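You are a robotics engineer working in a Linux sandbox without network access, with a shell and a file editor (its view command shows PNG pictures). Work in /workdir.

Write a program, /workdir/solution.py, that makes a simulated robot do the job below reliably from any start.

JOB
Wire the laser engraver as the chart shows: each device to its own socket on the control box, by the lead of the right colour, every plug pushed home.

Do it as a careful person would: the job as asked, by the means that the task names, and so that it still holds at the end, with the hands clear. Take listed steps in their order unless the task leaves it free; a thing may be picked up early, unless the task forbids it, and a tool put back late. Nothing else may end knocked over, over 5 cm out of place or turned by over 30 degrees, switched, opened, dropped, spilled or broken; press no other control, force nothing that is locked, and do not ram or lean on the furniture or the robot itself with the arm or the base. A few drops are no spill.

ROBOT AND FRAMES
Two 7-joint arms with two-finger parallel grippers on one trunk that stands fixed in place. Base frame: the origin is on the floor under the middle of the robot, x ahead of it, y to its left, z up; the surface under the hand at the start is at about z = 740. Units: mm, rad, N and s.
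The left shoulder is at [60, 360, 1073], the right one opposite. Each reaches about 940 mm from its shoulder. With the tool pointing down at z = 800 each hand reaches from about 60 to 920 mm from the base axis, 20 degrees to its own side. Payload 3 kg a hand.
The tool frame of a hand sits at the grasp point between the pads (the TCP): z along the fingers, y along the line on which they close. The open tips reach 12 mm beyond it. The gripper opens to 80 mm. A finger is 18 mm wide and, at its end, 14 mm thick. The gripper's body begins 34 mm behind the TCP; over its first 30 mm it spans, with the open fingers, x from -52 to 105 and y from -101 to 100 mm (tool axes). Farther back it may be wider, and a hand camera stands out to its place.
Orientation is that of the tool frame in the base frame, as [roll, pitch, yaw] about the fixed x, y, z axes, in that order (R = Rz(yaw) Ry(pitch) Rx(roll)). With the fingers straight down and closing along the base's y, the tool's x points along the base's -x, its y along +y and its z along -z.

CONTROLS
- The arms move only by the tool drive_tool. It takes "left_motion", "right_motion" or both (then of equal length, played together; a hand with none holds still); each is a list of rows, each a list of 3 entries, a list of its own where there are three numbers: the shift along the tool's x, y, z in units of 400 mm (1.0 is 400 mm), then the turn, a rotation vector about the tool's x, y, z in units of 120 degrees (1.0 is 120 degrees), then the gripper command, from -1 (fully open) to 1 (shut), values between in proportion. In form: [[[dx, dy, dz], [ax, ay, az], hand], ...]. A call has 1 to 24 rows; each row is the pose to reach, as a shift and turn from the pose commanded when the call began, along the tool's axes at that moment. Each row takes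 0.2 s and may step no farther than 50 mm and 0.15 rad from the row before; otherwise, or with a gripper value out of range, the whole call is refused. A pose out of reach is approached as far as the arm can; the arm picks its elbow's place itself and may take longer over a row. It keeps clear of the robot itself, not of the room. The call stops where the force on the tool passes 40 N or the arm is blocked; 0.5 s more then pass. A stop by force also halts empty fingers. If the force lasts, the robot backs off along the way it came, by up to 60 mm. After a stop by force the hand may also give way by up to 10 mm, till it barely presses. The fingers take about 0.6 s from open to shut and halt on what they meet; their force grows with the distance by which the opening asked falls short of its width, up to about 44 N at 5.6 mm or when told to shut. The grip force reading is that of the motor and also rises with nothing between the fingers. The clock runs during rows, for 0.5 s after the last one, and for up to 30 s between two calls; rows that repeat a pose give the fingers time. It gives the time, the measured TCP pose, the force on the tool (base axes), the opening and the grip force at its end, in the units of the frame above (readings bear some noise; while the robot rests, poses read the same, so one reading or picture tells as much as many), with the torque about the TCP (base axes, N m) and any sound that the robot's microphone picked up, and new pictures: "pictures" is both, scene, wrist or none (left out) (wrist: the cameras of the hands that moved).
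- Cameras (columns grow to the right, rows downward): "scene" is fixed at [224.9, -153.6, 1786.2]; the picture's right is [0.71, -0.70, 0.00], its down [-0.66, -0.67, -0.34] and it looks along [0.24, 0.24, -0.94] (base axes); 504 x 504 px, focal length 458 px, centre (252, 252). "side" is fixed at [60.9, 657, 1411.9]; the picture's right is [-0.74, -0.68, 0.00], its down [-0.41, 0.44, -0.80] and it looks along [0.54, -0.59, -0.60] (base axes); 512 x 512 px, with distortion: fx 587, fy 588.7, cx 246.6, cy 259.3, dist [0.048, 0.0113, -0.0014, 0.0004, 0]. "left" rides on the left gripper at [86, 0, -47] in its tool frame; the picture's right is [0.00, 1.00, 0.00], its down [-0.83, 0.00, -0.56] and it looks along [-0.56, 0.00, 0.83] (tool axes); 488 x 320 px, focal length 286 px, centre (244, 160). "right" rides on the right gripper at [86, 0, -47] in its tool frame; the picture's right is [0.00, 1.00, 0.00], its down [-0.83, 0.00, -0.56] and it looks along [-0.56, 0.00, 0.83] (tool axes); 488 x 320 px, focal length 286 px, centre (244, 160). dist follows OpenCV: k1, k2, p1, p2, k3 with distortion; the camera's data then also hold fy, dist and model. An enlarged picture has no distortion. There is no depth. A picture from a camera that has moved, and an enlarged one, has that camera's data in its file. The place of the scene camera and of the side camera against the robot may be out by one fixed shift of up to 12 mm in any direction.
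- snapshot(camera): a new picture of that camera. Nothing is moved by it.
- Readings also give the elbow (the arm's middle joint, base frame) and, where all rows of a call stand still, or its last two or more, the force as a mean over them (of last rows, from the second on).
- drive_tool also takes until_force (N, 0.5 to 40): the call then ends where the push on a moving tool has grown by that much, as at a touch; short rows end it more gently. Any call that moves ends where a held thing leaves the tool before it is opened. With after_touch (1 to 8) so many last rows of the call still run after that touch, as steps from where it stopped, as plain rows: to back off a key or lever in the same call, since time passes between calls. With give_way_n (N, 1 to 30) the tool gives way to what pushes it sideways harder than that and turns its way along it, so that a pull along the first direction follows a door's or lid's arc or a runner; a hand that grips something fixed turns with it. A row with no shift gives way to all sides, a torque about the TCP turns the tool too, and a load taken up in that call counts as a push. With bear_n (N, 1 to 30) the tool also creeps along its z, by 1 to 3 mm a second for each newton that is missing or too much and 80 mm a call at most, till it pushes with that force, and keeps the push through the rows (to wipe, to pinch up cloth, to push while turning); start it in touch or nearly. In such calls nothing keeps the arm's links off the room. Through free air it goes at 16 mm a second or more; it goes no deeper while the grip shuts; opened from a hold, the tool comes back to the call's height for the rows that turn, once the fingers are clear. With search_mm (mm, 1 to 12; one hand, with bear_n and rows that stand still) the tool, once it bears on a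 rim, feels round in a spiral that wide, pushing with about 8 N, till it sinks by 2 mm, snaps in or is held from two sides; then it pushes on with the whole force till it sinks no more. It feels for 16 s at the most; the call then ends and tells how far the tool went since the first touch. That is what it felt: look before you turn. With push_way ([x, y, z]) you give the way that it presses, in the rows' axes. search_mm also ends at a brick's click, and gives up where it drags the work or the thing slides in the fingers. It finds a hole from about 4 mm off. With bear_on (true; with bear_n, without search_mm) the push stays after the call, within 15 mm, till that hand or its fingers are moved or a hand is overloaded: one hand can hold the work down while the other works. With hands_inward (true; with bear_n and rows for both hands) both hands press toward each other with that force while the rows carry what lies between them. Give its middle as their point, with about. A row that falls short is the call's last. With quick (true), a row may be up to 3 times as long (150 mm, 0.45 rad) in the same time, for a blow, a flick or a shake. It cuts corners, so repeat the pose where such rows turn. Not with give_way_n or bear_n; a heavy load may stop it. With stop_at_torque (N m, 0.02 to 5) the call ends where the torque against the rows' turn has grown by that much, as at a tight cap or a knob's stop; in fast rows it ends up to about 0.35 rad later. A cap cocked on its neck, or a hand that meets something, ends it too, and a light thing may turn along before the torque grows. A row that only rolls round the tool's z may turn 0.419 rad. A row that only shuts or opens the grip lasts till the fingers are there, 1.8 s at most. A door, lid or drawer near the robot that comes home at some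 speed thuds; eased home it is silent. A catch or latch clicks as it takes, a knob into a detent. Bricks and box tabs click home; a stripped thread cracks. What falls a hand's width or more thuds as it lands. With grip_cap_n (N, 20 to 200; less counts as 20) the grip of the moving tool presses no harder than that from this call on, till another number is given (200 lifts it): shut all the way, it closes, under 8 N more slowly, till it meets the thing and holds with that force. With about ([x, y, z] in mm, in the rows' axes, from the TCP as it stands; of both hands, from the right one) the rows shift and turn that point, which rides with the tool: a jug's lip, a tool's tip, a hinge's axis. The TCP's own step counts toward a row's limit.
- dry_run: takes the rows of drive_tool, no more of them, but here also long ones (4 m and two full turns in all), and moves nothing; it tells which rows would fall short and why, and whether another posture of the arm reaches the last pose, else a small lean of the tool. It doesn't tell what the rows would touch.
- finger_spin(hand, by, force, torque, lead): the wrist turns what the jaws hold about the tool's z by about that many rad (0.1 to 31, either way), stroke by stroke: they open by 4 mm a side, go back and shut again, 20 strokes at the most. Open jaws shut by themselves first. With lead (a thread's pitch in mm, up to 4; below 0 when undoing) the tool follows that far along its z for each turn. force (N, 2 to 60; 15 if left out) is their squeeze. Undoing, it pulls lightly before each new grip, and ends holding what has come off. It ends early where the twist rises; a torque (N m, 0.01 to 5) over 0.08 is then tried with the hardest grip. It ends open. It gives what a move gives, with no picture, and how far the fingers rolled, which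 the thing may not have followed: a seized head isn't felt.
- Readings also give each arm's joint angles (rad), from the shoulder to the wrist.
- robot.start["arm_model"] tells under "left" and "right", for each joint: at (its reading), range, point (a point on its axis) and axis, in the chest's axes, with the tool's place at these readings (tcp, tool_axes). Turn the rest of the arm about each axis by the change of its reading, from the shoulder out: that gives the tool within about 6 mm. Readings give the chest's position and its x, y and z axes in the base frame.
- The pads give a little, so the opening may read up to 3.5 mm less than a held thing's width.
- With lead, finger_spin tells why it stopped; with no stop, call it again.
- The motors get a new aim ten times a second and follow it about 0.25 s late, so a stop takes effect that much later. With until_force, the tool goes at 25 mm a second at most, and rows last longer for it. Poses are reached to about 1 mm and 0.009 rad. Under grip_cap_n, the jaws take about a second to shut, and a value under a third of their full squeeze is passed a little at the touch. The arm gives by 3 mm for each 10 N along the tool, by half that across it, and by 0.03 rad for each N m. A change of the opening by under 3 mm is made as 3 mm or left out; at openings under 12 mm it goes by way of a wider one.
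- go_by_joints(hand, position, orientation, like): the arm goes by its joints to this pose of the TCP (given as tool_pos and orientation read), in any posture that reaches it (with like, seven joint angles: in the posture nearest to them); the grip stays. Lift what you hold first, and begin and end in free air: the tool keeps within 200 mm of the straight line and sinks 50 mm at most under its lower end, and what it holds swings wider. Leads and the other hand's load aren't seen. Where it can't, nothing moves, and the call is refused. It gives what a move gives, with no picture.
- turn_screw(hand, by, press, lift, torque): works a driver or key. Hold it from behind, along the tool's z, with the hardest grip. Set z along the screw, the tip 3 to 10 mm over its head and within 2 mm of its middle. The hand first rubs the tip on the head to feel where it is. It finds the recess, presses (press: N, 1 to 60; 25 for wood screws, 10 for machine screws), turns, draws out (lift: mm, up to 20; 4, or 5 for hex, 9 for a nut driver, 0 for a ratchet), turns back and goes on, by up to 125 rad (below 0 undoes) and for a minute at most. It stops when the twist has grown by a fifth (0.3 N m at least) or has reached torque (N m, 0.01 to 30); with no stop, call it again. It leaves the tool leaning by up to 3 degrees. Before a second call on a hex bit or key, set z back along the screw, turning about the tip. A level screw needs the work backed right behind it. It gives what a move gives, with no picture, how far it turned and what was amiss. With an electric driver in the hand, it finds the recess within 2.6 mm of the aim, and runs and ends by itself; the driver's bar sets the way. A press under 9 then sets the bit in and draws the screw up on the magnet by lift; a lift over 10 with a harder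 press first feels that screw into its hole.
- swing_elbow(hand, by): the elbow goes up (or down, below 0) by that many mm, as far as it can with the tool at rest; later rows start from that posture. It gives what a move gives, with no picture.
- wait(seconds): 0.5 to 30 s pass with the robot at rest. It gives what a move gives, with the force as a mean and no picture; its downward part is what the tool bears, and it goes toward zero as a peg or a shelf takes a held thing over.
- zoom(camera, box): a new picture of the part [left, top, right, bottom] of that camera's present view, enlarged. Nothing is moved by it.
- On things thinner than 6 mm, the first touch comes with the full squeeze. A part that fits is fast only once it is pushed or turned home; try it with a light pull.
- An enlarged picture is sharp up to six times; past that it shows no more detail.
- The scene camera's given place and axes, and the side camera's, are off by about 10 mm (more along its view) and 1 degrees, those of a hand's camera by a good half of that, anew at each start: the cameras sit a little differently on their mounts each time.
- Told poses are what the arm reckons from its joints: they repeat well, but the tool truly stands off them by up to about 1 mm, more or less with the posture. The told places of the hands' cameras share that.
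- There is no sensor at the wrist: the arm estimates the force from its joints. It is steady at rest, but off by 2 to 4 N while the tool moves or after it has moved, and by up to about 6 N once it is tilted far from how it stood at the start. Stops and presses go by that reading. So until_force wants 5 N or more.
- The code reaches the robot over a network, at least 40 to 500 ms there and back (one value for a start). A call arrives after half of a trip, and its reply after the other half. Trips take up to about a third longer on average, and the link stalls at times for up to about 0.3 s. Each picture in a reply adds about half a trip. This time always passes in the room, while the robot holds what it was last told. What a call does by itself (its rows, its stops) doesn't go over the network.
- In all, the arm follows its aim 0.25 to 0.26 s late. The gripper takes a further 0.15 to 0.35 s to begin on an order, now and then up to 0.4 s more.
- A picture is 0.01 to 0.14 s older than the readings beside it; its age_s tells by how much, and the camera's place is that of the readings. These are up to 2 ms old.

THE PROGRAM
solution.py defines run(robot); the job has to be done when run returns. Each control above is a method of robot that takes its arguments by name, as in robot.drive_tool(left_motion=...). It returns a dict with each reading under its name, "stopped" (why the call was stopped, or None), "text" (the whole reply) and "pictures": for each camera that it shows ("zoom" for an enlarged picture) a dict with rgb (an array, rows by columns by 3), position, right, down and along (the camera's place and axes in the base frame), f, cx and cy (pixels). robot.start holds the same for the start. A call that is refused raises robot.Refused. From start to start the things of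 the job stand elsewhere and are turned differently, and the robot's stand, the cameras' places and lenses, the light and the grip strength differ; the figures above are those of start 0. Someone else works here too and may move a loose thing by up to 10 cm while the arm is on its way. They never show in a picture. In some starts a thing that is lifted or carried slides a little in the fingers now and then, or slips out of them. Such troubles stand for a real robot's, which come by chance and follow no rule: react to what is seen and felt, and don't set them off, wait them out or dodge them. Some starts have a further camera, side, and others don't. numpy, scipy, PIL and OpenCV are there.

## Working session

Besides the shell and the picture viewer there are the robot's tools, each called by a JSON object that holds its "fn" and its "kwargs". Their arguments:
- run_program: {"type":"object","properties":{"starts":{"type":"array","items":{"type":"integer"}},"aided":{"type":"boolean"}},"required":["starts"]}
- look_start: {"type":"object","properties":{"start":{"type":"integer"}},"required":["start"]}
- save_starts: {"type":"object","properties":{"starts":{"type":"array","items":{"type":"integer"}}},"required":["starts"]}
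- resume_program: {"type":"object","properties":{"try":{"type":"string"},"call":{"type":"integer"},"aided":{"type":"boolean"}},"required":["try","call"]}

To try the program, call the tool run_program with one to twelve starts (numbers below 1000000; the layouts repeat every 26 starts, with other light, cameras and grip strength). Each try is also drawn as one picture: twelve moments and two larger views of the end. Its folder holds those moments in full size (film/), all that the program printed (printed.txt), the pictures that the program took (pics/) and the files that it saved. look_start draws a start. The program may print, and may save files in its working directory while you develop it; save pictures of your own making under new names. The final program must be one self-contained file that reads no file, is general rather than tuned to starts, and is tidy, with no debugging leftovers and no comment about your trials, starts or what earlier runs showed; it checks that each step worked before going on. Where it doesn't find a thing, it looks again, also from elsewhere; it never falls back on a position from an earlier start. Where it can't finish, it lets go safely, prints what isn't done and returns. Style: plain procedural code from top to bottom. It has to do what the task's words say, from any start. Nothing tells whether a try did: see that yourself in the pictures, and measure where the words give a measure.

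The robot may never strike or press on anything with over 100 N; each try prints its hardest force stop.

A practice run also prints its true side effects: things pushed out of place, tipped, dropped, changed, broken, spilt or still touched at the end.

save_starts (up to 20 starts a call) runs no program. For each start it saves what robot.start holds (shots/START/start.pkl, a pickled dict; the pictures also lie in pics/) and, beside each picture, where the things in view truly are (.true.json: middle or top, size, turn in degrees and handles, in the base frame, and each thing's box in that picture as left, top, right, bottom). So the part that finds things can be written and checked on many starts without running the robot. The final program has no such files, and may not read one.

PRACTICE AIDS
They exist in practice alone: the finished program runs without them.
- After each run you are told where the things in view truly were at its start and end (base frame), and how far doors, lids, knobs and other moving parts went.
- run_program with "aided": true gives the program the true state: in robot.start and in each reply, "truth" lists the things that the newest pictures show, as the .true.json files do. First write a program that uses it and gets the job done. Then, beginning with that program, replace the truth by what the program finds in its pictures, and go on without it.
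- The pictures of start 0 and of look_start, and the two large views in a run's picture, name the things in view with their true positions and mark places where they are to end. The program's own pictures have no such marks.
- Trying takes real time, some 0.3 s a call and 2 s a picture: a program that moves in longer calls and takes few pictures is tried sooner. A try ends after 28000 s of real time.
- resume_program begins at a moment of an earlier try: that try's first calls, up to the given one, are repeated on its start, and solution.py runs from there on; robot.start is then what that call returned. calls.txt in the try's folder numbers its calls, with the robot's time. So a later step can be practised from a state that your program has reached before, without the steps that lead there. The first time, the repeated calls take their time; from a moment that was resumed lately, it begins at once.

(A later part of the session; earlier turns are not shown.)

```bash
cd /workdir; cat src/a_head.py src/b_motion.py src/g_hands.py
```

```text
"""Wire the laser engraver: six leads, twelve plugs, each pushed home in its socket.

The hand cameras find the sockets (and are calibrated on them), then the plugs.
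Each plug is gripped from above by its sides, felt into its socket and checked.
Lengths are in mm, angles in degrees, forces in N, all in the base frame.
"""
from itertools import product
from types import SimpleNamespace

import cv2
import numpy as np
from scipy import ndimage
from scipy.optimize import least_squares, minimize
from scipy.spatial.transform import Rotation

# The chart: the colour of the lead for each label.
CHART = {"AIR": "blue", "FAN": "green", "POWER": "red",
         "X": "yellow", "LASER": "white", "Y": "orange"}
# The control box's sockets from left to right, and the devices from the box outward.
BOX_LABELS = ("AIR", "FAN", "POWER", "X", "LASER", "Y")
DEVICE_LABELS = {"left": ("AIR", "FAN", "POWER"), "right": ("Y", "LASER", "X")}
SIDE = {"left": 1, "right": -1}
# Hue, its tolerance and the least saturation.
HUES = {"red": (-2, 15, 0.35), "orange": (23, 11, 0.45), "yellow": (47, 13, 0.45),
        "green": (140, 45, 0.2), "blue": (222, 30, 0.3)}

TABLE_Z = 740.0
SOCKET_PITCH = 40.0
RING_RADIUS = 3.6
PLUG_HALF = np.array([14.0, 7.0, 7.0])      # the plug's body; its pin points along +x
PIN_LENGTH = 10.0
HOME_OUT = 37.0                              # a plug that is home seems to stand out less than this
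LYING_Z = TABLE_Z + PLUG_HALF[2]
GRIP_BEHIND = 10.0                           # the TCP against the middle of the gripped plug
GRIP_ABOVE = 11.0
PINCH_ABOVE = 15.5                           # the fingertips then just clear the pin and the cord
SHOULDER = np.array([60.0, 360.0, 0.0])     # the left one, from the chest
CAMERA_IN_TOOL = np.array([86.0, 0.0, -47.0])
FINGERS_DOWN = np.diag([-1.0, 1.0, -1.0])


# ---------------------------------------------------------------- moving

def turned(yaw, tilt=0.0, roll=0.0):
    """Axes with x heading along yaw and raised by tilt."""
    return Rotation.from_euler("ZYX", [yaw, -tilt, roll], degrees=True).as_matrix()


def tool_axes(angles):
    """The tool's axes: fingers down, the camera behind them and looking along yaw."""
    return turned(*angles) @ FINGERS_DOWN


def heading(yaw):
    return turned(yaw)[:, 0]


def tool_pose(s, hand):
    """The measured TCP and its yaw (not wrapped), tilt and roll."""
    axes = Rotation.from_euler("xyz", s.now[hand + "_orientation"]).as_matrix()
    yaw, pitch, roll = Rotation.from_matrix(axes @ FINGERS_DOWN).as_euler("ZYX", degrees=True)
    yaw = s.yaw[hand] + (yaw - s.yaw[hand] + 180) % 360 - 180
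    return np.array(s.now[hand + "_tool_pos"], float), np.array([yaw, -pitch, roll])


def drive(s, hand, rows, **options):
    s.now = s.robot.drive_tool(**{hand + "_motion": rows}, **options)
    s.heard += s.now.get("heard") or ""
    trace(s, hand)  #DBG


def move(s, hand, position, angles=None, step=40.0, **options):
    """Drive the TCP along a straight line. Tells whether it got there."""
    position = np.asarray(position, float)
    goal = tool_pose(s, hand)[1] if angles is None else np.array([*angles, 0.0][:3], float)
    for _ in range(5):
        here, now = tool_pose(s, hand)
        axes = tool_axes(now)
        count = int(max(np.linalg.norm(position - here) / step, np.abs(goal - now).sum() / 8)) + 1
        parts = np.arange(1, min(count, 24) + 1) / count
        rows = []
        for part in parts:
            turn = Rotation.from_matrix(axes.T @ tool_axes(now + (goal - now) * part))
            rows.append([(axes.T @ (position - here) * part / 400).tolist(),
                         (turn.as_rotvec(degrees=True) / 120).tolist(), s.grip[hand]])
        drive(s, hand, rows, **options)
        s.yaw[hand] = now[0] + (goal[0] - now[0]) * parts[-1] / 2
        s.yaw[hand] = tool_pose(s, hand)[1][0]
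        if count <= 24 or s.now["stopped"]:
            break
    here, now = tool_pose(s, hand)
    arrived = np.linalg.norm(position - here) < 4 and np.abs(goal - now).max() < 3
    if not arrived: dbg(s, 'MISS', hand, position, goal, here - position, now - goal, s.now['stopped'], np.round(s.now[hand + '_joint angles'], 2).tolist())  #DBG
    return arrived


def hold_still(s, hand, rows=3, **options):
    drive(s, hand, [[[0, 0, 0], [0, 0, 0], s.grip[hand]]] * rows, **options)


def set_opening(s, hand, opening, wait=True):
    """Ask for this opening; without wait the fingers go there during the next move."""
    s.grip[hand] = 1 - opening / 40
    if wait:
        hold_still(s, hand, grip_cap_n=20)


def gap(s, hand):
    return s.now[hand + "_finger_gap"]


def rise(s, hand):
    """Lift the open hand clear of the cords and undo any twist that the arm has got into."""
    here, (yaw, tilt, _) = tool_pose(s, hand)
    if here[2] < 870:
        move(s, hand, here + 50 * turned(yaw, tilt)[:, 2], until_force=12)
    top = [min(here[0], s.front - 80), here[1], max(here[2], 930)]
    for aside in ([-30, 0, -20], [0, 40, -20], [0, -40, -20], [20, 0, -20]):
        risen = move(s, hand, top, (yaw, 0), until_force=12)
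        if not s.now["stopped"]:
            break
        dbg(s, 'CAUGHT', s.now[hand + '_ft_force'])  #DBG
        set_opening(s, hand, 50)
        move(s, hand, tool_pose(s, hand)[0] + turned(yaw) @ aside, until_force=12)
    shoulder, _, upper_arm, _, forearm, _, _ = s.now[hand + "_joint angles"]
    if not risen or max(abs(shoulder), abs(upper_arm), abs(forearm)) > 1.5:
        dbg(s, 'UNTWIST', risen, s.now[hand + '_joint angles'])  #DBG
        try:
            s.now = s.robot.go_by_joints(hand=hand, position=[s.front - 220, here[1], 1050],
                                         orientation=[np.pi, 0, np.pi],
                                         like=s.robot.start[hand + "_joint angles"])
            s.yaw[hand] = 0.0
        except s.robot.Refused as refusal:
            print(f"The {hand} arm stays as it is: {refusal}")


def park(s, hand):
    move(s, hand, [420, 480 * SIDE[hand], 1050], (0, 0))


# ---------------------------------------------------------------- handling plugs

def approach(s, hand, plug, others, planner, slide):
    """Hover over the plug, look at it anew and bring the open fingers round it. Gives the plan."""
    plan = planner(s, hand, plug, others, slide)
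    set_opening(s, hand, plan.opening, wait=False)
    for shift in ([0, 0, 140], [-60, 0, 170], [-20, 60, 180]):
        move(s, hand, plan.position + shift, (plan.angles[0], 0))
        s.robot.tag = 'hover'  #DBG
        near = find_plugs(s, corrected(snapshot(s, hand), s.mount[hand]), plug.centre, 45, per_mm=2)
        dbg(s, 'hover', *[show(s, p) for p in near])  #DBG
        again = [other for other in near if other.colour == plug.colour and apart(plug, other) < 12]
        if again:
            break
    else:
        return None
    plug.centre = again[0].centre
    plug.yaw += (again[0].yaw - plug.yaw + 90) % 180 - 90
    plan = planner(s, hand, plug, others, slide) or plan
    set_opening(s, hand, plan.opening, wait=False)
    if (move(s, hand, plan.entry + [0, 0, 60], plan.angles, step=25)
            and all(move(s, hand, point, step=10, until_force=10) for point in (plan.entry, plan.position))):
        return plan
    return None


def holding(s, hand):
    return 10 < gap(s, hand) < 15


def grip_level(s, hand, plan):
    """Grip the plug lightly, press it level on the table and grip it hard.

    Gives the TCP's height over the plug's axis, or None. A plug whose tail was raised by its
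    cord sinks in the pressing and is gripped anew, that much higher up.
    """
    position = plan.position
    for _ in range(4):
        set_opening(s, hand, 0)
        if not 10 < gap(s, hand) < 21:
            break
        move(s, hand, position - [0, 0, 34], step=1.5, until_force=25)
        here, _ = tool_pose(s, hand)
        above = here[2] - LYING_Z
        move(s, hand, here + [0, 0, 3], grip_cap_n=200)
        dbg(s, 'gripped', gap(s, hand), above)  #DBG
        if abs(above - GRIP_ABOVE) < 2.4:
            return above if holding(s, hand) else None
        set_opening(s, hand, plan.opening)
        position = position + [0, 0, (GRIP_ABOVE - above) * (1.5 if above < GRIP_ABOVE else 1)]
        move(s, hand, position, plan.angles, until_force=10)
    dbg(s, 'no grip', gap(s, hand))  #DBG
    return None


def let_go(s, hand):
    set_opening(s, hand, max(gap(s, hand) + 10, 24))


def put_down(s, hand, plug, others, plan):
    """Lay the held plug on a free place near where it came from. Gives that place."""
    offset = plan.position - plug.centre + [0, 0, 0.5]
    taken = list(others)
    for _ in range(3):
        place = free_place(s, plug, taken)
        here, _ = tool_pose(s, hand)
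        level = max(here[2], LYING_Z + offset[2] + 22)
        dbg(s, 'put down', place - plug.centre, gap(s, hand))  #DBG
        if gap(s, hand) < 2:
            break
        over = [*(place + offset)[:2], level]
        for point, angles in (([*here[:2], level], None), (over, None), (over, plan.angles)):
            if not move(s, hand, point, angles, until_force=15):
                break
        here, _ = tool_pose(s, hand)
        if move(s, hand, [*here[:2], LYING_Z + offset[2]], step=10, until_force=8):
            break
        taken.append(SimpleNamespace(centre=place))
    let_go(s, hand)
    return tool_pose(s, hand)[0] - offset


def carry(s, hand, plan, above):
    """Take the held plug to just before its socket, turning it clear of the devices."""
    here, (yaw, tilt, _) = tool_pose(s, hand)
    before = plan.socket.place + [-PLUG_HALF[0] - PIN_LENGTH - GRIP_BEHIND - 8, 0, above]
    clear = s.front - 120
    way = [(here + [0, 0, 30], (yaw, tilt))]
    empty = empty_sockets(s, plan.socket.colour)
    span = np.linalg.norm(empty[0].place - empty[-1].place)
    if span > 150:      # a long lead's first plug goes high, or its stiff cord would push the other about
        level = here[2] + 110 + abs(before[1] - here[1]) / 4
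        way += [([clear, here[1] + 0.2 * (before[1] - here[1]), level], (0.7 * yaw, 0)),
                ([s.front - 70, before[1], level], (0, 0))]
    else:
        start, level = here[1], here[2] + 80
        if span > 0:    # a short lead's comes from the middle, which leaves the other beside the socket
            start, level = SIDE[hand] * min(SIDE[hand] * start, SIDE[hand] * before[1] - 120), level - 25
        way += [([min(here[0], clear), start, level], (yaw, 0)),
                ([clear, before[1], max(before[2] + 25, level)], (0, 0))]
    way += [(before + [0, 0, 20], (0, tilt)), (before, (0, tilt))]
    peek(s, hand, plan.socket, 'grip')  #DBG
    for place, angles in way:
        if not (move(s, hand, place, angles, until_force=15) and holding(s, hand)):
            dbg(s, 'carry failed', s.now[hand + '_finger_gap'], s.now[hand + '_ft_force'])  #DBG
            return False
    peek(s, hand, plan.socket, 'before')  #DBG
    return True


def push_home(s, hand):
    """Push straight on against the arm's own spring, then ease off."""
    goal = tool_pose(s, hand)[0] + [11, 0, 0]
    move(s, hand, goal, step=2, until_force=37)
    dbg(s, 'push on', s.now.get('heard'), s.now[hand + '_ft_force'])  #DBG
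    if not s.now["stopped"]:
        move(s, hand, 2 * tool_pose(s, hand)[0] - goal, step=5)


def insert(s, hand, socket):
    """Feel the pin into the socket and push. Tells whether the plug snapped home."""
    start, angles = tool_pose(s, hand)
    for search in (5, 10):
        s.heard = ""
        hold_still(s, hand, bear_n=30, search_mm=search, push_way=tool_axes(angles)[0].tolist())
        depth = s.now.get(f"the {hand} tool went since the first touch", [0])[0]
        dbg(s, 'insert', socket.name, s.now.get('heard'), tool_pose(s, hand)[0] - start, depth, gap(s, hand), (s.now['stopped'] or '')[28:50])  #DBG
        if "snap" not in s.heard and 2 < depth < 10:
            push_home(s, hand)
        if "snap" in s.heard:
            socket.tool = tool_pose(s, hand)
            return True
        move(s, hand, start, angles, step=10)
        peek(s, hand, socket, 'back')  #DBG
        if depth >= 10 or not holding(s, hand):     # the plug has turned or slid in the fingers
            break
    return False


def plug_in(s, hand, plug, others, plan):
    """Take the plug that lies between the fingers home, or else lay it down again."""
    above = grip_level(s, hand, plan)
    if above is None:
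        let_go(s, hand)
    elif carry(s, hand, plan, above) and insert(s, hand, plan.socket):
        plan.socket.filled = True
        let_go(s, hand)
    else:
        put_down(s, hand, plug, others, plan)


def fetch_by_cord(s, hand, colour):
    """Bring out a plug that hangs over the edge or lies hidden: lift its cord and lay it down anew."""
    seated, empty = sorted((socket for socket in s.sockets if socket.colour == colour),
                           key=lambda socket: not socket.filled)
    points = np.vstack([find_cord(s, view, colour) for view in s.views])
    if not seated.filled or len(points) < 20:
        return
    place = points[np.linalg.norm(points - seated.place, axis=1).argmax()]
    set_opening(s, hand, 36, wait=False)
    for step in ("hover", "descend"):
        points = points[np.linalg.norm(points - place, axis=1) < 25]
        if len(points) < 5:
            return
        place = points.mean(0)
        along = np.linalg.svd(points - place, full_matrices=False)[2][0]
        yaw = (np.degrees(np.arctan2(along[1], along[0])) + 90) % 180 - 90
        dbg(s, 'cord', step, s.front - place[0], place[1] - s.box[1], yaw, len(points))  #DBG
        if step == "hover":
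            move(s, hand, place + [0, 0, 160], (yaw, 0))
            points = find_cord(s, corrected(snapshot(s, hand), s.mount[hand]), colour)
    if move(s, hand, place + [0, 0, 70], (yaw, 0), until_force=10):
        move(s, hand, place + [0, 0, 10], step=10, until_force=10)
        set_opening(s, hand, 0)
        dbg(s, 'cord held', gap(s, hand))  #DBG
        reach = np.linalg.norm(place - seated.place)
        toward = np.sign(empty.place[1] - seated.place[1])
        for share in ([-0.75, 0, 0.45], [-0.4, 0, 0.83], [-0.35, 0.75 * toward, 0.2]):
            if 1 < gap(s, hand) < 9:
                move(s, hand, seated.place + reach * np.array(share), until_force=8)
        let_go(s, hand)
    rise(s, hand)


def wire_lead(s, hand):
    """Plug in both ends of the lead of this hand that is next within reach."""
    colours = {socket.colour for socket in s.sockets if socket.hand == hand and not socket.filled}
    laid = np.zeros(3)
    for _ in range(7):
        if not any(empty_sockets(s, colour) for colour in colours):
            break
        choice = choose(s, hand, survey(s, hand, colours), colours, laid)
        if choice is None:
            for colour in colours:
                fetch_by_cord(s, hand, colour)
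            break
        plug, others, planner, slide = choice
        dbg(s, 'choice', show(s, plug), planner.__name__, slide)  #DBG
        colours, laid = {plug.colour}, np.zeros(3)
        s.tries.append((plug, planner))
        plan = approach(s, hand, plug, others, planner, slide)
        if plan and planner is plan_grip:
            plug_in(s, hand, plug, others, plan)
        elif plan:
            set_opening(s, hand, 0)
            laid = put_down(s, hand, plug, others, plan)
        rise(s, hand)
        save(s)  #DBG


def stands_out(s, hand, socket):
    """How far the plug's tail is seen from the socket, or None where no plug is seen."""
    out = None
    for aside in (0, 30, -30):
        place_camera(s, hand, [s.front - 100, socket.place[1] + aside, 1010], (0, -10))
        s.robot.tag = 'seat'  #DBG
        view = corrected(snapshot(s, hand), s.mount[hand])
        masks, brightness = lead_masks(view)
        image = 2 * brightness if socket.colour == "white" else masks[socket.colour]
        top = patch(view, image, socket.place, 180, np.arange(44), np.array([-11, -4, 0, 4, 11]), PLUG_HALF[2])
        body = top[:, 1:4].min(1) - top[:, [0, 4]].mean(1) > 0.3
        body = np.flatnonzero(ndimage.binary_opening(body, np.ones(7)))
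        dbg(s, 'seat', socket.name, len(body), body[-1:])  #DBG
        if len(body) >= 10:
            out = body[-1]
            if out < HOME_OUT:
                break
    return out


def push_again(s, hand, socket):
    """Grip a plug that stands in its socket and push it home. Tells whether it is there."""
    position, angles = socket.tool
    set_opening(s, hand, 26, wait=False)
    move(s, hand, position + [-20, 0, 90], angles)
    move(s, hand, position - [4, 0, 0], until_force=10)
    set_opening(s, hand, 0)
    held = holding(s, hand)
    if held:
        hold_still(s, hand, grip_cap_n=200)
        push_home(s, hand)
    let_go(s, hand)
    rise(s, hand)
    return held


def check_sockets(s, hand):
    """Look at each plug that was put in, and put right what has worked loose."""
    for socket in sorted(s.sockets, key=lambda socket: abs(socket.place[1] - s.box[1])):
        if socket.hand == hand and socket.filled:
            out = stands_out(s, hand, socket)
            socket.filled = out is not None and (out < HOME_OUT or push_again(s, hand, socket))


def run(robot):
    robot = Tap(robot)  #DBG
    s = SimpleNamespace(robot=robot, now=robot.start, heard="", mount={}, sockets=[], tries=[],
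                        yaw={"left": 0.0, "right": 0.0}, grip={"left": -1.0, "right": -1.0})
    if not map_installation(s):
        print("Not done: the sockets were not found, so no lead is plugged in.")
        return
    for turn in range(6):
        for hand in SIDE:
            wire_lead(s, hand)
            park(s, hand)
        if turn >= 2:
            for hand in SIDE:
                check_sockets(s, hand)
                park(s, hand)
        if all(socket.filled for socket in s.sockets):
            break
    save(s)  #DBG
    missing = [socket.name for socket in s.sockets if not socket.filled]
    print("Not done: no plug in " + ", ".join(missing) if missing else "All twelve plugs are home.")
```

```bash
cd /workdir; cat src/c_camera.py src/d_sockets.py src/e_plugs.py
```

```text
# ---------------------------------------------------------------- cameras

def corrected(picture, mount):
    """The picture with its camera shifted (mount[:3]) and turned (mount[3:]) on its mount."""
    u, _, v = np.linalg.svd(np.column_stack([picture[k] for k in ("right", "down", "along")]))
    axes = u @ v @ Rotation.from_rotvec(mount[3:], degrees=True).as_matrix()
    return dict(picture, position=np.asarray(picture["position"]) + u @ v @ mount[:3],
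                right=axes[:, 0], down=axes[:, 1], along=axes[:, 2])


def snapshot(s, hand):
    return s.robot.snapshot(camera=hand)["pictures"][hand]


def project(view, points):
    """Picture coordinates (column, row) of points."""
    d = np.asarray(points, float) - view["position"]
    scale = view["f"] / np.maximum(d @ view["along"], 1.0)
    return np.stack([view["cx"] + scale * (d @ view["right"]),
                     view["cy"] + scale * (d @ view["down"])], -1)


def on_level(view, pixels, z):
    """The points at height z that these pixels show."""
    rays = (view["along"] + (pixels[..., :1] - view["cx"]) / view["f"] * view["right"]
            + (pixels[..., 1:] - view["cy"]) / view["f"] * view["down"])
    return view["position"] + rays * (z - view["position"][2]) / rays[..., 2:]


def sample(view, image, points, outside=0.0):
    """The values of a one-channel image where it shows these points."""
    pixels = project(view, points) - 0.5
    return ndimage.map_coordinates(image, [pixels[..., 1], pixels[..., 0]], order=1, cval=outside)


def place_camera(s, hand, place, angles):
    return move(s, hand, np.asarray(place) - tool_axes(angles) @ CAMERA_IN_TOOL, angles)


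def face_toward(s, hand, point, yaw=0, tilt=10, roll=0, elevation=35, distance=190):
    """Bring the camera before a point on the devices' fronts."""
    place = point - distance * turned(yaw, -elevation)[:, 0]
    return place_camera(s, hand, place, (yaw, tilt, roll))


def balanced(picture):
    """The picture's colours in proportion to those of the light table top."""
    image = picture["rgb"].astype(np.float32) + 2
    pixels = image[::3, ::3].reshape(-1, 3)
    pale = pixels[(pixels.min(1) > 0.55 * pixels.max(1)) & (pixels.max(1) < 255)]
    if len(pale) > 100:
        pixels = pale
    return image / np.median(pixels[pixels.sum(1) >= np.median(pixels.sum(1))], 0)


# ---------------------------------------------------------------- sockets

def find_pump(picture):
    """The middle of the foot of the blue pump's front, or None."""
    image = cv2.GaussianBlur(balanced(picture), (0, 0), 1)
    blue = (image[..., 2] > 1.45 * image[..., 0]).astype(np.uint8)
    for operation, size in ((cv2.MORPH_OPEN, 3), (cv2.MORPH_CLOSE, 7), (cv2.MORPH_OPEN, 21)):
        blue = cv2.morphologyEx(blue, operation, np.ones((size, size)))
    count, labels, stats, _ = cv2.connectedComponentsWithStats(blue)
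    if count < 2:
        return None
    pixels = np.argwhere(labels == 1 + stats[1:, cv2.CC_STAT_AREA].argmax())[:, ::-1] + 0.5
    points = on_level(picture, pixels, TABLE_Z)
    front = points[:, 0].min()
    across = points[points[:, 0] < front + 15, 1]
    return np.array([front, (across.min() + across.max()) / 2, TABLE_Z])


def find_rings(view, front, least):
    """The centres of the sockets' rims, taken to lie in the upright plane x = front."""
    per_mm = 3
    middle = view["position"][1] + (front - view["position"][0]) * view["along"][1] / view["along"][0]
    y, z = np.meshgrid(middle + np.arange(-220, 220, 1 / per_mm),
                       TABLE_Z + np.arange(10, 125, 1 / per_mm))
    points = np.stack([np.full_like(y, front), y, z], -1)
    colours = view["rgb"].astype(np.float32)
    flat = sample(view, (colours.min(-1) + colours.mean(-1)) / 2, points, outside=-1)
    radius = np.hypot(*np.mgrid[-20:21, -20:21]) / per_mm
    rim = np.exp(-2 * (radius - RING_RADIUS) ** 2)
    hole = 1 / (1 + np.exp(4 * (radius - RING_RADIUS + 0.2)))
    score = np.maximum(*[cv2.matchTemplate(flat, (rim - dark * hole).astype(np.float32),
                                           cv2.TM_CCOEFF_NORMED) for dark in (0, 0.6)])
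    score[ndimage.minimum_filter(flat, 31)[20:-20, 20:-20] < 0] = 0
    peaks = (score == ndimage.maximum_filter(score, 21)) & (score > least)
    rings = []
    for i, j in np.argwhere(peaks[1:-1, 1:-1]) + 1:
        shift = [(a - c) / (2 * (a - 2 * b + c) - 1e-9)
                 for a, b, c in (score[i, j - 1:j + 2], score[i - 1:i + 2, j])]
        rings.append(points[i + 20, j + 20] + np.array([0, *shift]) / per_mm)
    return np.array(sorted(rings, key=lambda ring: -ring[1])).reshape(-1, 3)


def find_box(view, front):
    """The control box's six evenly spaced sockets from left to right, or None."""
    for offset in (0, -15, 15, -30, 30):
        rings = find_rings(view, front + offset, 0.5)
        for first in rings:
            row = rings[(abs(rings[:, 2] - first[2]) < 8) & (rings[:, 1] <= first[1])][:6]
            steps = np.linalg.norm(np.diff(row, axis=0), axis=1)
            if len(row) == 6 and np.ptp(steps) < 4 and abs(steps.mean() - SOCKET_PITCH) < 8:
                return view["position"] + (row - view["position"]) * SOCKET_PITCH / steps.mean()
    return None


def adjust(pictures, sightings, mount, sockets):
    """Fit the camera's mount and the sockets' places to all sightings of their rims."""
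    def misfit(values):
        views = [corrected(picture, values[:6]) for picture in pictures]
        places = values[6:].reshape(-1, 3)
        seen = [project(views[k], places[n]) - pixel for k, n, pixel in sightings]
        steps = np.diff(places[:6], axis=0)
        return np.concatenate([*seen, np.linalg.norm(steps, axis=1) - SOCKET_PITCH, steps[:, 2] / 2,
                               values[:3] / 20, values[3:6] / 2, (places[:, 0] - places[:6, 0].mean()) / 3])

    values = least_squares(misfit, np.r_[mount, sockets.ravel()], loss="soft_l1", ftol=1e-4).x
    return values[:6], values[6:].reshape(-1, 3)


def map_sockets(s, hand, guess):
    """Calibrate this hand's camera on the control box and find the sockets on its side."""
    side = SIDE[hand]
    for shift, distance in ((0, 230), (0, 200), (60, 250), (-60, 250), (140, 250), (-140, 250)):
        face_toward(s, hand, guess + [0, shift, 0], tilt=15, distance=distance)
        pictures = [snapshot(s, hand)]
        sockets = find_box(pictures[0], guess[0])
        if sockets is not None:
            break
    else:
        return False
    mount = np.zeros(6)
    sightings = [(0, n, project(pictures[0], place)) for n, place in enumerate(sockets)]

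    def look(point, **how):
        nonlocal mount, sockets
        face_toward(s, hand, point, **how)
        pictures.append(snapshot(s, hand))
        view = corrected(pictures[-1], mount)
        for ring in find_rings(view, sockets[:6, 0].mean(), 0.61):
            apart = np.linalg.norm(sockets - ring, axis=1)
            if apart.min() > 35 and side * (ring[1] - sockets[:6, 1].mean()) > 3 * SOCKET_PITCH:
                sockets = np.vstack([sockets, ring])
                apart = np.append(apart, 0)
            if apart.min() < 12:
                sightings.append((len(pictures) - 1, apart.argmin(), project(view, ring)))
        mount, sockets = adjust(pictures, sightings, mount, sockets)

    for yaw, tilt, roll, elevation in ((0, -5, 0, 48), (20, 10, 20, 38), (40, 10, 0, 38),
                                       (-15, 22, -20, 30), (-40, 10, 0, 38)):
        look(sockets[:6].mean(0), yaw=yaw, tilt=tilt, roll=roll, elevation=elevation)
    middle = sockets[:6].mean(0)
    for distance, elevation in ((210, 38), (190, 44), (240, 34)):
        for n, out in enumerate(range(170, 480, 60)):
            look(middle + [0, side * out, 20], yaw=12 * (-1) ** n,
                 distance=distance, elevation=elevation)
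        times = np.bincount([n for _, n, _ in sightings])[6:]
        devices = [sockets[6 + n] for n in np.argsort(-times)[:3] if times[n] >= 2]
        devices.sort(key=lambda place: side * place[1])
        if len(devices) == len(DEVICE_LABELS[hand]):
            break
    else:
        return False
    s.mount[hand] = mount
    s.box = sockets[:6].mean(0)
    s.front = s.box[0]
    for label, place in zip(DEVICE_LABELS[hand], devices):
        for name, at in ((label + " on the control box", sockets[BOX_LABELS.index(label)]),
                         (label + " on the device", place)):
            far = np.linalg.norm((at - s.now["chest position"] - SHOULDER * [1, side, 1])[:2]) > 730
            tilt = 16 if far or name == "FAN on the device" else 8     # the fan stands tall
            s.sockets.append(SimpleNamespace(name=name, place=at, hand=hand, tilt=tilt,
                                             colour=CHART[label], filled=False))
    dbg(s, 'mount', hand, mount, times, sockets)  #DBG
    return True


def map_installation(s):
    for hand in SIDE:
        set_opening(s, hand, 0, wait=False)
        park(s, hand)
    for x, y, z in ((520, 240, 1050), (440, 340, 1080), (560, 80, 1080), (600, 420, 1080)):
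        move(s, "left", [x, y, z], (0, 0))
        pump = find_pump(snapshot(s, "left"))
        if pump is not None and map_sockets(s, "left", pump + [0, -4.5 * SOCKET_PITCH, 40]):
            break
    else:
        return False
    rise(s, "left")
    park(s, "left")
    if not map_sockets(s, "right", s.box):
        return False
    rise(s, "right")
    park(s, "right")
    return True


# ---------------------------------------------------------------- finding plugs

def lead_masks(view):
    """For each lead, how surely each pixel has its colour, and the picture's brightness."""
    image = cv2.GaussianBlur(balanced(view), (0, 0), 0.6)
    hue, saturation, value = cv2.split(cv2.cvtColor(image, cv2.COLOR_RGB2HSV))
    masks = {colour: (np.clip(0.5 + (tolerance - abs((hue - middle + 180) % 360 - 180)) / 6, 0, 1)
                      * np.clip(0.5 + (saturation - least) / 0.2, 0, 1) * (value > 0.1))
             for colour, (middle, tolerance, least) in HUES.items()}
    masks["white"] = ((saturation < 0.33) & (value > 0.3)
                      & (masks["green"] < 0.5) & (masks["blue"] < 0.5)).astype(np.float32)
    return masks, np.log(image.mean(-1))


def level_grid(middle, reach, per_mm):
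    """Points in a level square round the middle; columns go along x, rows along y."""
    x, y = np.meshgrid(*[np.arange(-reach * per_mm, reach * per_mm + 1) / per_mm] * 2)
    return middle + np.stack([x, y, 0 * x], -1)


def outlines(view, masks, brightness, colour, grid, per_mm):
    """Maps of the lead's colour and of the edges round it, as if seen from straight above.

    A coloured plug is where its colour shows at the levels of both its top and its foot.
    A white plug stands out only by its top, which is brighter than what lies round it.
    """
    up = np.array([0, 0, PLUG_HALF[2] - 0.5])
    fill = sample(view, masks[colour], grid + up)
    if colour == "white":
        relief = sample(view, brightness, grid + up) / 0.12
        weight = ndimage.minimum_filter(fill, 3 * per_mm + 2)
    else:
        fill = np.minimum(fill, sample(view, masks[colour], grid - up))
        relief, weight = 3 * fill, 1.0
    edges = [ndimage.gaussian_filter(relief, 0.7 * per_mm, order) * per_mm for order in ((0, 1), (1, 0))]
    return np.dstack([fill, *(edges / (np.hypot(*edges) + 0.15) * weight)]).astype(np.float32)


def plug_score(maps, yaw, per_mm):
    """For each place on maps that were turned by yaw, how well a plug's outline fits there."""
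    def mean(image, length, width, along=0.0, across=0.0):
        size = [int(side * per_mm) // 2 * 2 + 1 for side in (length, width)]
        return np.roll(cv2.blur(image, size), (-round(across * per_mm), -round(along * per_mm)), (0, 1))

    cos, sin, _ = heading(yaw).astype(np.float32)
    lengthwise = maps[..., 1] * cos + maps[..., 2] * sin
    crosswise = maps[..., 2] * cos - maps[..., 1] * sin
    sides = [-way * mean(crosswise, 24, 1, across=way * (PLUG_HALF[1] - 0.3)) for way in (1, -1)]
    ends = [-way * mean(lengthwise, 1, 12, along=way * (PLUG_HALF[0] - 0.3)) for way in (1, -1)]
    return (sum(sides) + 0.7 * sum(ends) + np.minimum(*sides) + 0.6 * np.minimum(*ends)) / 5 \
        * mean(maps[..., 0], 22, 9)


def best_fits(maps, grid, per_mm, yaws, least):
    """The places and yaws (either way round) at which plugs fit, the best first."""
    size = maps.shape[1::-1]
    scores = []
    for yaw in yaws:
        turn = cv2.getRotationMatrix2D(((size[0] - 1) / 2, (size[1] - 1) / 2), float(yaw), 1)
        score = plug_score(cv2.warpAffine(maps, turn, size), yaw, per_mm)
        scores.append(cv2.warpAffine(score, turn, size, flags=cv2.WARP_INVERSE_MAP | cv2.INTER_LINEAR))
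    best, which = np.max(scores, 0), np.argmax(scores, 0)
    peaks = np.argwhere((best > least) & (best == ndimage.maximum_filter(best, 19 * per_mm)))
    return sorted(((best[i, j], grid[i, j], yaws[which[i, j]]) for i, j in peaks), key=lambda fit: -fit[0])


def patch(view, image, centre, yaw, along, across, up=0.0):
    """An image's values on a level patch that is given in a plug's own axes."""
    x, y = np.meshgrid(along, across, indexing="ij")
    return sample(view, image, centre + np.stack([x, y, 0 * x + up], -1) @ turned(yaw).T)


def tail_strength(view, image, centre, yaw):
    """How clearly a cord leaves the plug against this heading."""
    behind = patch(view, image, centre, yaw, -np.arange(22, 38), np.arange(-11, 12), -1)
    return np.median((behind[:, 4:-4] - np.maximum(behind[:, :-8], behind[:, 8:])).max(1))


def in_full_view(view, points):
    """Whether plugs here are clear of the picture's borders and of the fingers."""
    column, row = ((project(view, points) - [view["cx"], view["cy"]]) / view["f"]).T
    return (abs(column) < 0.76) & (-0.5 < row) & (row < np.where(abs(column) < 0.45, 0.26, 0.48))


def find_clutter(view):
    """Points of the table top at which plugs or cords lie."""
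    image = cv2.GaussianBlur(view["rgb"], (0, 0), 0.8)
    odd = abs(np.log((image + 8.0) / (cv2.medianBlur(image, 21) + 8.0))).max(-1) > 0.1
    points = on_level(view, np.argwhere(odd[::2, ::2])[:, ::-1] * 2.0 + 0.5, TABLE_Z + 3)
    return points[in_full_view(view, points)]


def find_plugs(s, view, middle, reach, per_mm=1):
    """The loose plugs that the picture shows round this point of the table."""
    masks, brightness = lead_masks(view)
    grid = level_grid(np.array([*middle[:2], LYING_Z]), reach, per_mm)
    seated = [socket.place - [PLUG_HALF[0], 0, 0] for socket in s.sockets if socket.filled]
    seated = on_level(view, project(view, np.reshape(seated, (-1, 3))), LYING_Z)
    plugs = []
    for colour in dict.fromkeys(socket.colour for socket in s.sockets if not socket.filled):
        maps = outlines(view, masks, brightness, colour, grid, per_mm)
        image = brightness if colour == "white" else masks[colour]
        for score, centre, yaw in best_fits(maps, grid, per_mm, np.arange(0, 180, 10 / per_mm), 0.2):
            tail, yaw = max((tail_strength(view, image, centre, way), way) for way in (yaw, yaw - 180))
            pin = patch(view, brightness, centre, yaw, np.arange(17, 25), np.arange(-3, 4))
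            top = patch(view, masks[colour], centre, yaw, np.arange(-12, 13), np.arange(-4, 5), 7)
            if colour == "white" and (score < 0.42 or tail < 0.07 or np.ptp(pin) < 0.25):
                continue
            if (6 < s.front - centre[0] < 380 and in_full_view(view, centre)
                    and all(np.linalg.norm(centre - place) > 16 for place in seated)):
                plugs.append(SimpleNamespace(colour=colour, centre=centre, yaw=yaw, score=score,
                                             covered=top.mean() < 0.88))
                plugs[-1].info = (tail, np.ptp(pin), top.mean())  #DBG
    return plugs


def find_cord(s, view, colour):
    """Points of the open table top at which this lead lies."""
    masks, brightness = lead_masks(view)
    found = masks[colour] > 0.8
    if colour == "white":
        found &= brightness > cv2.blur(brightness, (15, 15)) + 0.08
    points = on_level(view, np.argwhere(found)[:, ::-1] + 0.5, TABLE_Z + 3)
    before, aside, _ = (s.box - points).T
    return points[in_full_view(view, points) & (80 < before) & (before < 315) & (abs(aside) < 480)]


def tries_at(s, plug):
    """The ways in which a plug at this place has been tried."""
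    return [how for other, how in s.tries if other.colour == plug.colour and apart(plug, other) < 20]


def survey(s, hand, colours):
    """Look over the table till the loose plugs of these colours are found. Gives all plugs seen."""
    loose = [socket.colour for socket in s.sockets if not socket.filled]
    seen, plugs, s.views = [], [], []
    set_opening(s, hand, 24, wait=False)
    for before, aside in ((150, 60), (280, 60), (150, 250), (270, 250), (210, -90),
                          (150, 430), (270, 430), (330, 150), (110, 130)):
        place_camera(s, hand, [s.front - before, s.box[1] + SIDE[hand] * aside, 1030], (0, -22))
        s.robot.tag = 'survey'  #DBG
        view = corrected(snapshot(s, hand), s.mount[hand])
        s.views.append(view)
        for plug in find_plugs(s, view, view["position"] + [50, 0, 0], 250):
            plug.score -= 0.05 * len(tries_at(s, plug))
            seen.append(plug)
        plugs = []
        for plug in sorted(seen, key=lambda plug: -plug.score):
            if (sum(other.colour == plug.colour for other in plugs) < loose.count(plug.colour)
                    and all(apart(plug, other) > 12 for other in plugs)):
                plugs.append(plug)
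        sure = [plug.colour for plug in plugs if plug.score > 0.5]
        if len(s.views) > 1 and all(sure.count(colour) == loose.count(colour) for colour in colours):
            break
    dbg(s, 'survey', hand, len(s.views), *[show(s, p) for p in plugs if p.colour in colours])  #DBG
    return plugs


def apart(plug, other):
    return np.linalg.norm(plug.centre - other.centre)
```

```bash
cd /workdir; cat src/f_plan.py src/z_debug.py; cat brief.py show.sh exp_head.py exp.sh; ls runs | tail -30; ls runs/025_start6
```

```text
# ---------------------------------------------------------------- planning

def hand_points(angles, opening):
    """Points all over the gripper's lower parts, as seen from the TCP."""
    edge = opening / 2
    blocks = (((-9, 9, 5), (edge, edge + 15, 4), (-4, 12, 4)),         # a fingertip
              ((-10, 10, 3), (edge, edge + 25, 4), (-34, -16, 3)),     # a finger's root
              ((-22, 22, 3), (0, 101, 9), (-80, -35, 3)),              # the body
              ((-52, -28, 3), (0, 12, 2), (-83, -47, 2)),              # the block opposite the camera
              ((70, 104, 4), (0, 16, 3), (-85, -49, 2)))               # the camera
    half = np.vstack([np.stack(np.meshgrid(*(np.linspace(*span) for span in block)), -1).reshape(-1, 3)
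                      for block in blocks])
    return np.vstack([half, half * [1, -1, 1]]) @ tool_axes(angles).T


def has_room(s, points, plugs):
    """Whether these points are clear of the devices, the seated plugs and the given loose plugs."""
    tops = TABLE_Z + np.where(abs(points[:, 1] - s.box[1]) < 235, 73, 180)
    if np.maximum(s.front - points[:, 0], points[:, 2] - tops).min() < 3:
        return False
    blocks = [(socket.place - [PLUG_HALF[0], 0, 0], 0, PLUG_HALF + 2.5) for socket in s.sockets if socket.filled]
    blocks += [(plug.centre, plug.yaw, PLUG_HALF + 0.5) for plug in plugs]
    blocks += [(plug.centre - 13 * heading(plug.yaw), plug.yaw, [37, 3.4, 3.4]) for plug in plugs]     # pin and cord
    return not any((abs((points - centre) @ turned(yaw)) < half).all(1).any() for centre, yaw, half in blocks)


def empty_sockets(s, colour):
    return [socket for socket in s.sockets if socket.colour == colour and not socket.filled]


def plan_grip(s, hand, plug, others, slide):
    """A way to take this plug from above by its sides, or None.

    The open fingers come down further ahead and slide back, combing crossing cords off the plug.
    """
    socket = empty_sockets(s, plug.colour)[-1]
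    yaw = (plug.yaw + 70 * SIDE[hand] + 180) % 360 - 180 - 70 * SIDE[hand]
    position = plug.centre - GRIP_BEHIND * heading(yaw) + [0, 0, GRIP_ABOVE]
    for openings, tilt in (((28, 23), socket.tilt), ((23, 20), 16)):
        for ahead, opening in product((slide, slide / 2, 0), openings):
            points = position + hand_points((yaw, tilt), opening)
            if all(has_room(s, points + part * ahead * heading(yaw), others) for part in (0, 0.5, 1)):
                return SimpleNamespace(position=position, entry=position + ahead * heading(yaw),
                                       angles=(yaw, tilt), opening=opening, socket=socket)
    return None


def plan_pinch(s, hand, plug, others, slide):
    """A way to pinch the plug's top, as square on as there is room, only to move it, or None."""
    for yaw in sorted(range(-90, 91, 5), key=lambda yaw: abs((plug.yaw - yaw + 45) % 90 - 45) + abs(yaw) / 5):
        opening = 2 * abs(heading(plug.yaw - yaw)[1::-1]) @ PLUG_HALF[:2] + 12
        position = plug.centre - 2 * heading(yaw) + [0, 0, PINCH_ABOVE]
        for angles in ((yaw, 8), (yaw, 16)):
            if has_room(s, position + hand_points(angles, opening), others):
                return SimpleNamespace(position=position, entry=position, angles=angles, opening=opening)
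    return None


def free_place(s, plug, others):
    """Another place for the plug with room all round it: near by, and rather beside it than in line."""
    axes = turned(plug.yaw)
    clutter = np.vstack([find_clutter(view) for view in s.views])
    clutter = clutter[np.linalg.norm(clutter - plug.centre, axis=1) < 220] @ axes

    def cost(place):
        along, across, _ = (place - plug.centre) @ axes
        crowding = max([50 - np.linalg.norm(place - other.centre) for other in others], default=0)
        beneath = (abs(clutter - place @ axes)[:, :2] < [26, 14]).all(1).sum()
        return (abs(np.hypot(2 * along, across) - 25) + 10 * max(crowding, 0) + 8 * np.sqrt(beneath)
                + 5 * max(abs(place[1] - s.box[1]) - 350, 0))

    return min((np.array([s.front - before, plug.centre[1] + aside, LYING_Z])
                for before in range(120, 270, 7) for aside in range(-119, 120, 7)), key=cost)


def choose(s, hand, plugs, colours, laid):
    """The next plug to deal with and how.

    One that has just been laid ready comes first, then those nearest to the devices.
    Covered plugs, and ways that have failed, come last.
    """
    mine = sorted((plug for plug in plugs if plug.colour in colours),
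                  key=lambda plug: (np.linalg.norm(plug.centre - laid) > 25, -plug.centre[0]))
    for patience in range(8):
        for plug in mine:
            for planner in (plan_grip, plan_pinch):
                misses = tries_at(s, plug).count(planner)
                if misses // 2 + plug.covered <= patience:
                    others = [other for other in plugs if other is not plug]
                    slide = -16 if misses % 2 else 26
                    if planner(s, hand, plug, others, slide):
                        return plug, others, planner, slide
    return None


import pickle
def dbg(s, *a):
    with np.printoptions(precision=1, suppress=True, linewidth=250):
        line = (f"[{s.now['clock']:.0f} #{s.robot.n}] " if s else '   ') + ' '.join(f'{x:.2f}' if isinstance(x, (float, np.floating)) else str(x) for x in a)
    open('debug.txt', 'a').write(line + '\n')
class Tap:
    def __init__(self, robot):
        self.r = robot; self.start = robot.start; self.Refused = robot.Refused; self.n = 0; self.log = []; self.tag = ''
    def __getattr__(self, name):
        f = getattr(self.r, name)
        def call(**kw):
            out = f(**kw); self.n += 1
            if name in ('snapshot', 'zoom'):
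                P = list(out['pictures'].values())[0]
                self.log.append(dict(n=self.n, tag=self.tag, hand=kw['camera'], P=P, truth=out.get('truth'), state={k: v for k, v in out.items() if k not in ('pictures', 'text', 'truth')}))
            return out
        return call
def save(s):
    pickle.dump(dict(log=s.robot.log, s={k: v for k, v in vars(s).items() if k not in ('robot', 'now', 'tries', 'views')}), open('log.pkl', 'wb'))
def show(s, p):
    return f"{p.colour}({s.front - p.centre[0]:.0f},{p.centre[1] - s.box[1]:.0f},{p.yaw:.0f}d,{p.score:.2f}{',cov' if p.covered else ''})"
def trace(s, hand):
    p, a = tool_pose(s, hand)
    open('joints.txt', 'a').write(f"{s.robot.n} {hand[0]} {np.round(p).astype(int).tolist()} {np.round(a).astype(int).tolist()} q{np.round(s.now[hand + '_joint angles'], 1).tolist()} e{np.round(s.now[hand + '_elbow']).astype(int).tolist()} F{np.round(s.now[hand + '_ft_force']).astype(int).tolist()} g{s.now[hand + '_finger_gap']} {s.now.get('heard') or ''} {(s.now['stopped'] or '')[:70]}\n")
def peek(s, hand, socket, what):
    s.robot.tag = 'held'
    r = s.robot.snapshot(camera=hand)
    here, angles = tool_pose(s, hand)
    T = [t for t in r.get('truth') or [] if t['name'] == socket.colour + ' plug' and np.linalg.norm(t['centre'] - here) < 30]
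    s.robot.log[-1]['pose'] = (here, angles, socket.colour, what)
    if T: dbg(s, '   peek', what, T[0]['centre'] - socket.place, 'in hand', (T[0]['centre'] - here) @ turned(angles[0]), 'tilt', T[0]['tilt'])
import sys,re
for run in sys.argv[1:]:
    print('==',run); line=''
    for l in open(f'/workdir/runs/{run}/debug.txt'):
        m=re.match(r'\[(\d+) #(\d+)\] +(.*)',l)
        if not m: continue
        t,n,x=m.groups()
        x=x.replace(' on the control box','-box').replace(' on the device','-dev').replace('plan_','')
        w=x.split()
        if w[0]=='choice':
            if line: print(line)
            line=f'#{n} {w[1]} {w[2]}'+('' if w[3]=='26' else w[3])
        elif w[0]=='gripped': line+=f' g{float(w[1]):.1f}/{float(w[2]):.1f}'
        elif w[0]=='insert':
            m=re.match(r'insert (\S+) (.*?) \[(.*)\] (\S+)',x); line+=f' | {m[1]} {m[2]} d{float(m[4]):.1f}'+('' if m[2]=='snap' else ' ['+' '.join(m[3].split())+']')
        elif w[0]=='push': line+=' push:'+w[2]
        elif w[0]=='put': line+=' put['+','.join(str(int(float(v))) for v in re.search(r'\[(.*)\]',x)[1].split()[:2])+']g'+w[-1][:-1]
        elif w[0]=='MISS':
            v=re.findall(r'\[(.*?)\]',x); e=[round(float(a)) for a in v[2].split()]
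            if 25<e[2]<36 and 'stopped' in x: pass
            elif 'stopped' in x or max(map(abs,e))>12: line+=f' {"STOP" if "stopped" in x else "MISS"}#{n}{e}'.replace(', ',',')
        elif w[0]=='peek':
            if w[1]=='before':
                e=[float(a) for a in re.findall(r'\[(.*?)\]',x)[0].split()]
                if abs(e[1])>1.9 or abs(e[2])>1.9 or abs(e[0]+32)>4 or int(w[-1])<86: line+=f' OFF{e}t{w[-1]}'
        elif w[0]=='seat':
            if int(w[2])<14 or int(w[3][1:-1])>35: line+=f'\n  seat#{n} {w[1]} {w[2]} {w[3]}'
        elif w[0]=='survey':
            if int(w[2])>4: line+=f'\n  survey#{n} {w[2]} '+' '.join(w[3:])
        elif w[0]=='hover':
            if len(w)==1: line+=' hover:none'
        elif w[0]!='mount': line+=' '+x[:40]
    print(line)
#!/bin/sh
# show.sh RUN [pattern to drop]
grep -v '^ \[' /workdir/runs/$1/debug.txt | grep -Ev "${2:-survey|hover}" | sed 's/ on the control box/-box/; s/ on the device/-dev/; s/plan_//' | sed "s/stopped in row.*changed by.*/FORCE/; s/: it sank.*//" | cut -c1-170

def restore(robot, run, filled=()):
    robot = Tap(robot)
    D = pickle.load(open(f'/workdir/runs/{run}/log.pkl', 'rb'))
    s = SimpleNamespace(robot=robot, now=robot.start, tries=[], **D['s'])
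    for k in s.sockets: k.filled = any(k.name.replace(' on the control box', '-box').replace(' on the device', '-dev') == f for f in filled)
    for hand in SIDE:
        s.yaw[hand] = -70.0 * SIDE[hand]
        s.yaw[hand] = tool_pose(s, hand)[1][0]
        s.grip[hand] = 1 - gap(s, hand) / 40
    return s
def sock(s, name):
    return [k for k in s.sockets if k.name.replace(' on the control box', '-box').replace(' on the device', '-dev') == name][0]
def tell(s, hand, colour, what=''):
    r = s.robot.snapshot(camera=hand); here, angles = tool_pose(s, hand)
    T = sorted([t for t in r.get('truth') or [] if t['name'] == colour + ' plug'], key=lambda t: np.linalg.norm(np.array(t['centre']) - here))[:1]
    with np.printoptions(precision=1, suppress=True):
        print(what, here, angles, 'F', s.now[hand + '_ft_force'], 'T', s.now[hand + '_wrist_torque'], 'gap', gap(s, hand), s.now[hand + '_finger_force'], [((np.array(t['centre']) - here) @ turned(angles[0]), t['centre'][2], t['tilt'], t['yaw']) for t in T], s.now.get('heard'), (s.now['stopped'] or '')[:60])
cd /workdir && cat src/[a-y]_*.py src/z_debug.py exp_head.py exp.py > solution.py && python3 -m py_compile solution.py
016_start3
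017_start3
018_start0
018_start2
018_start3
018_start4
019_start0
019_start2
019_start4
019_start5
020_start1
020_start10
020_start11
020_start3
020_start6
020_start7
020_start8
020_start9
021_start11
022_start11
023_start11
024_start6
025_start12
025_start13
025_start14
025_start15
025_start16
025_start17
025_start3
025_start6
calls.txt
debug.txt
film
film.png
joints.txt
log.pkl
pics
printed.txt
solution.py
```

```bash
cd /workdir; cat runs/025_start6/printed.txt | tail -20 | cut -c1-400; grep -n -i "stop" runs/025_start6/calls.txt | cut -c1-220 | head -60
```

```text
Not done: no plug in AIR on the control box, AIR on the device, FAN on the control box, FAN on the device, POWER on the control box
```

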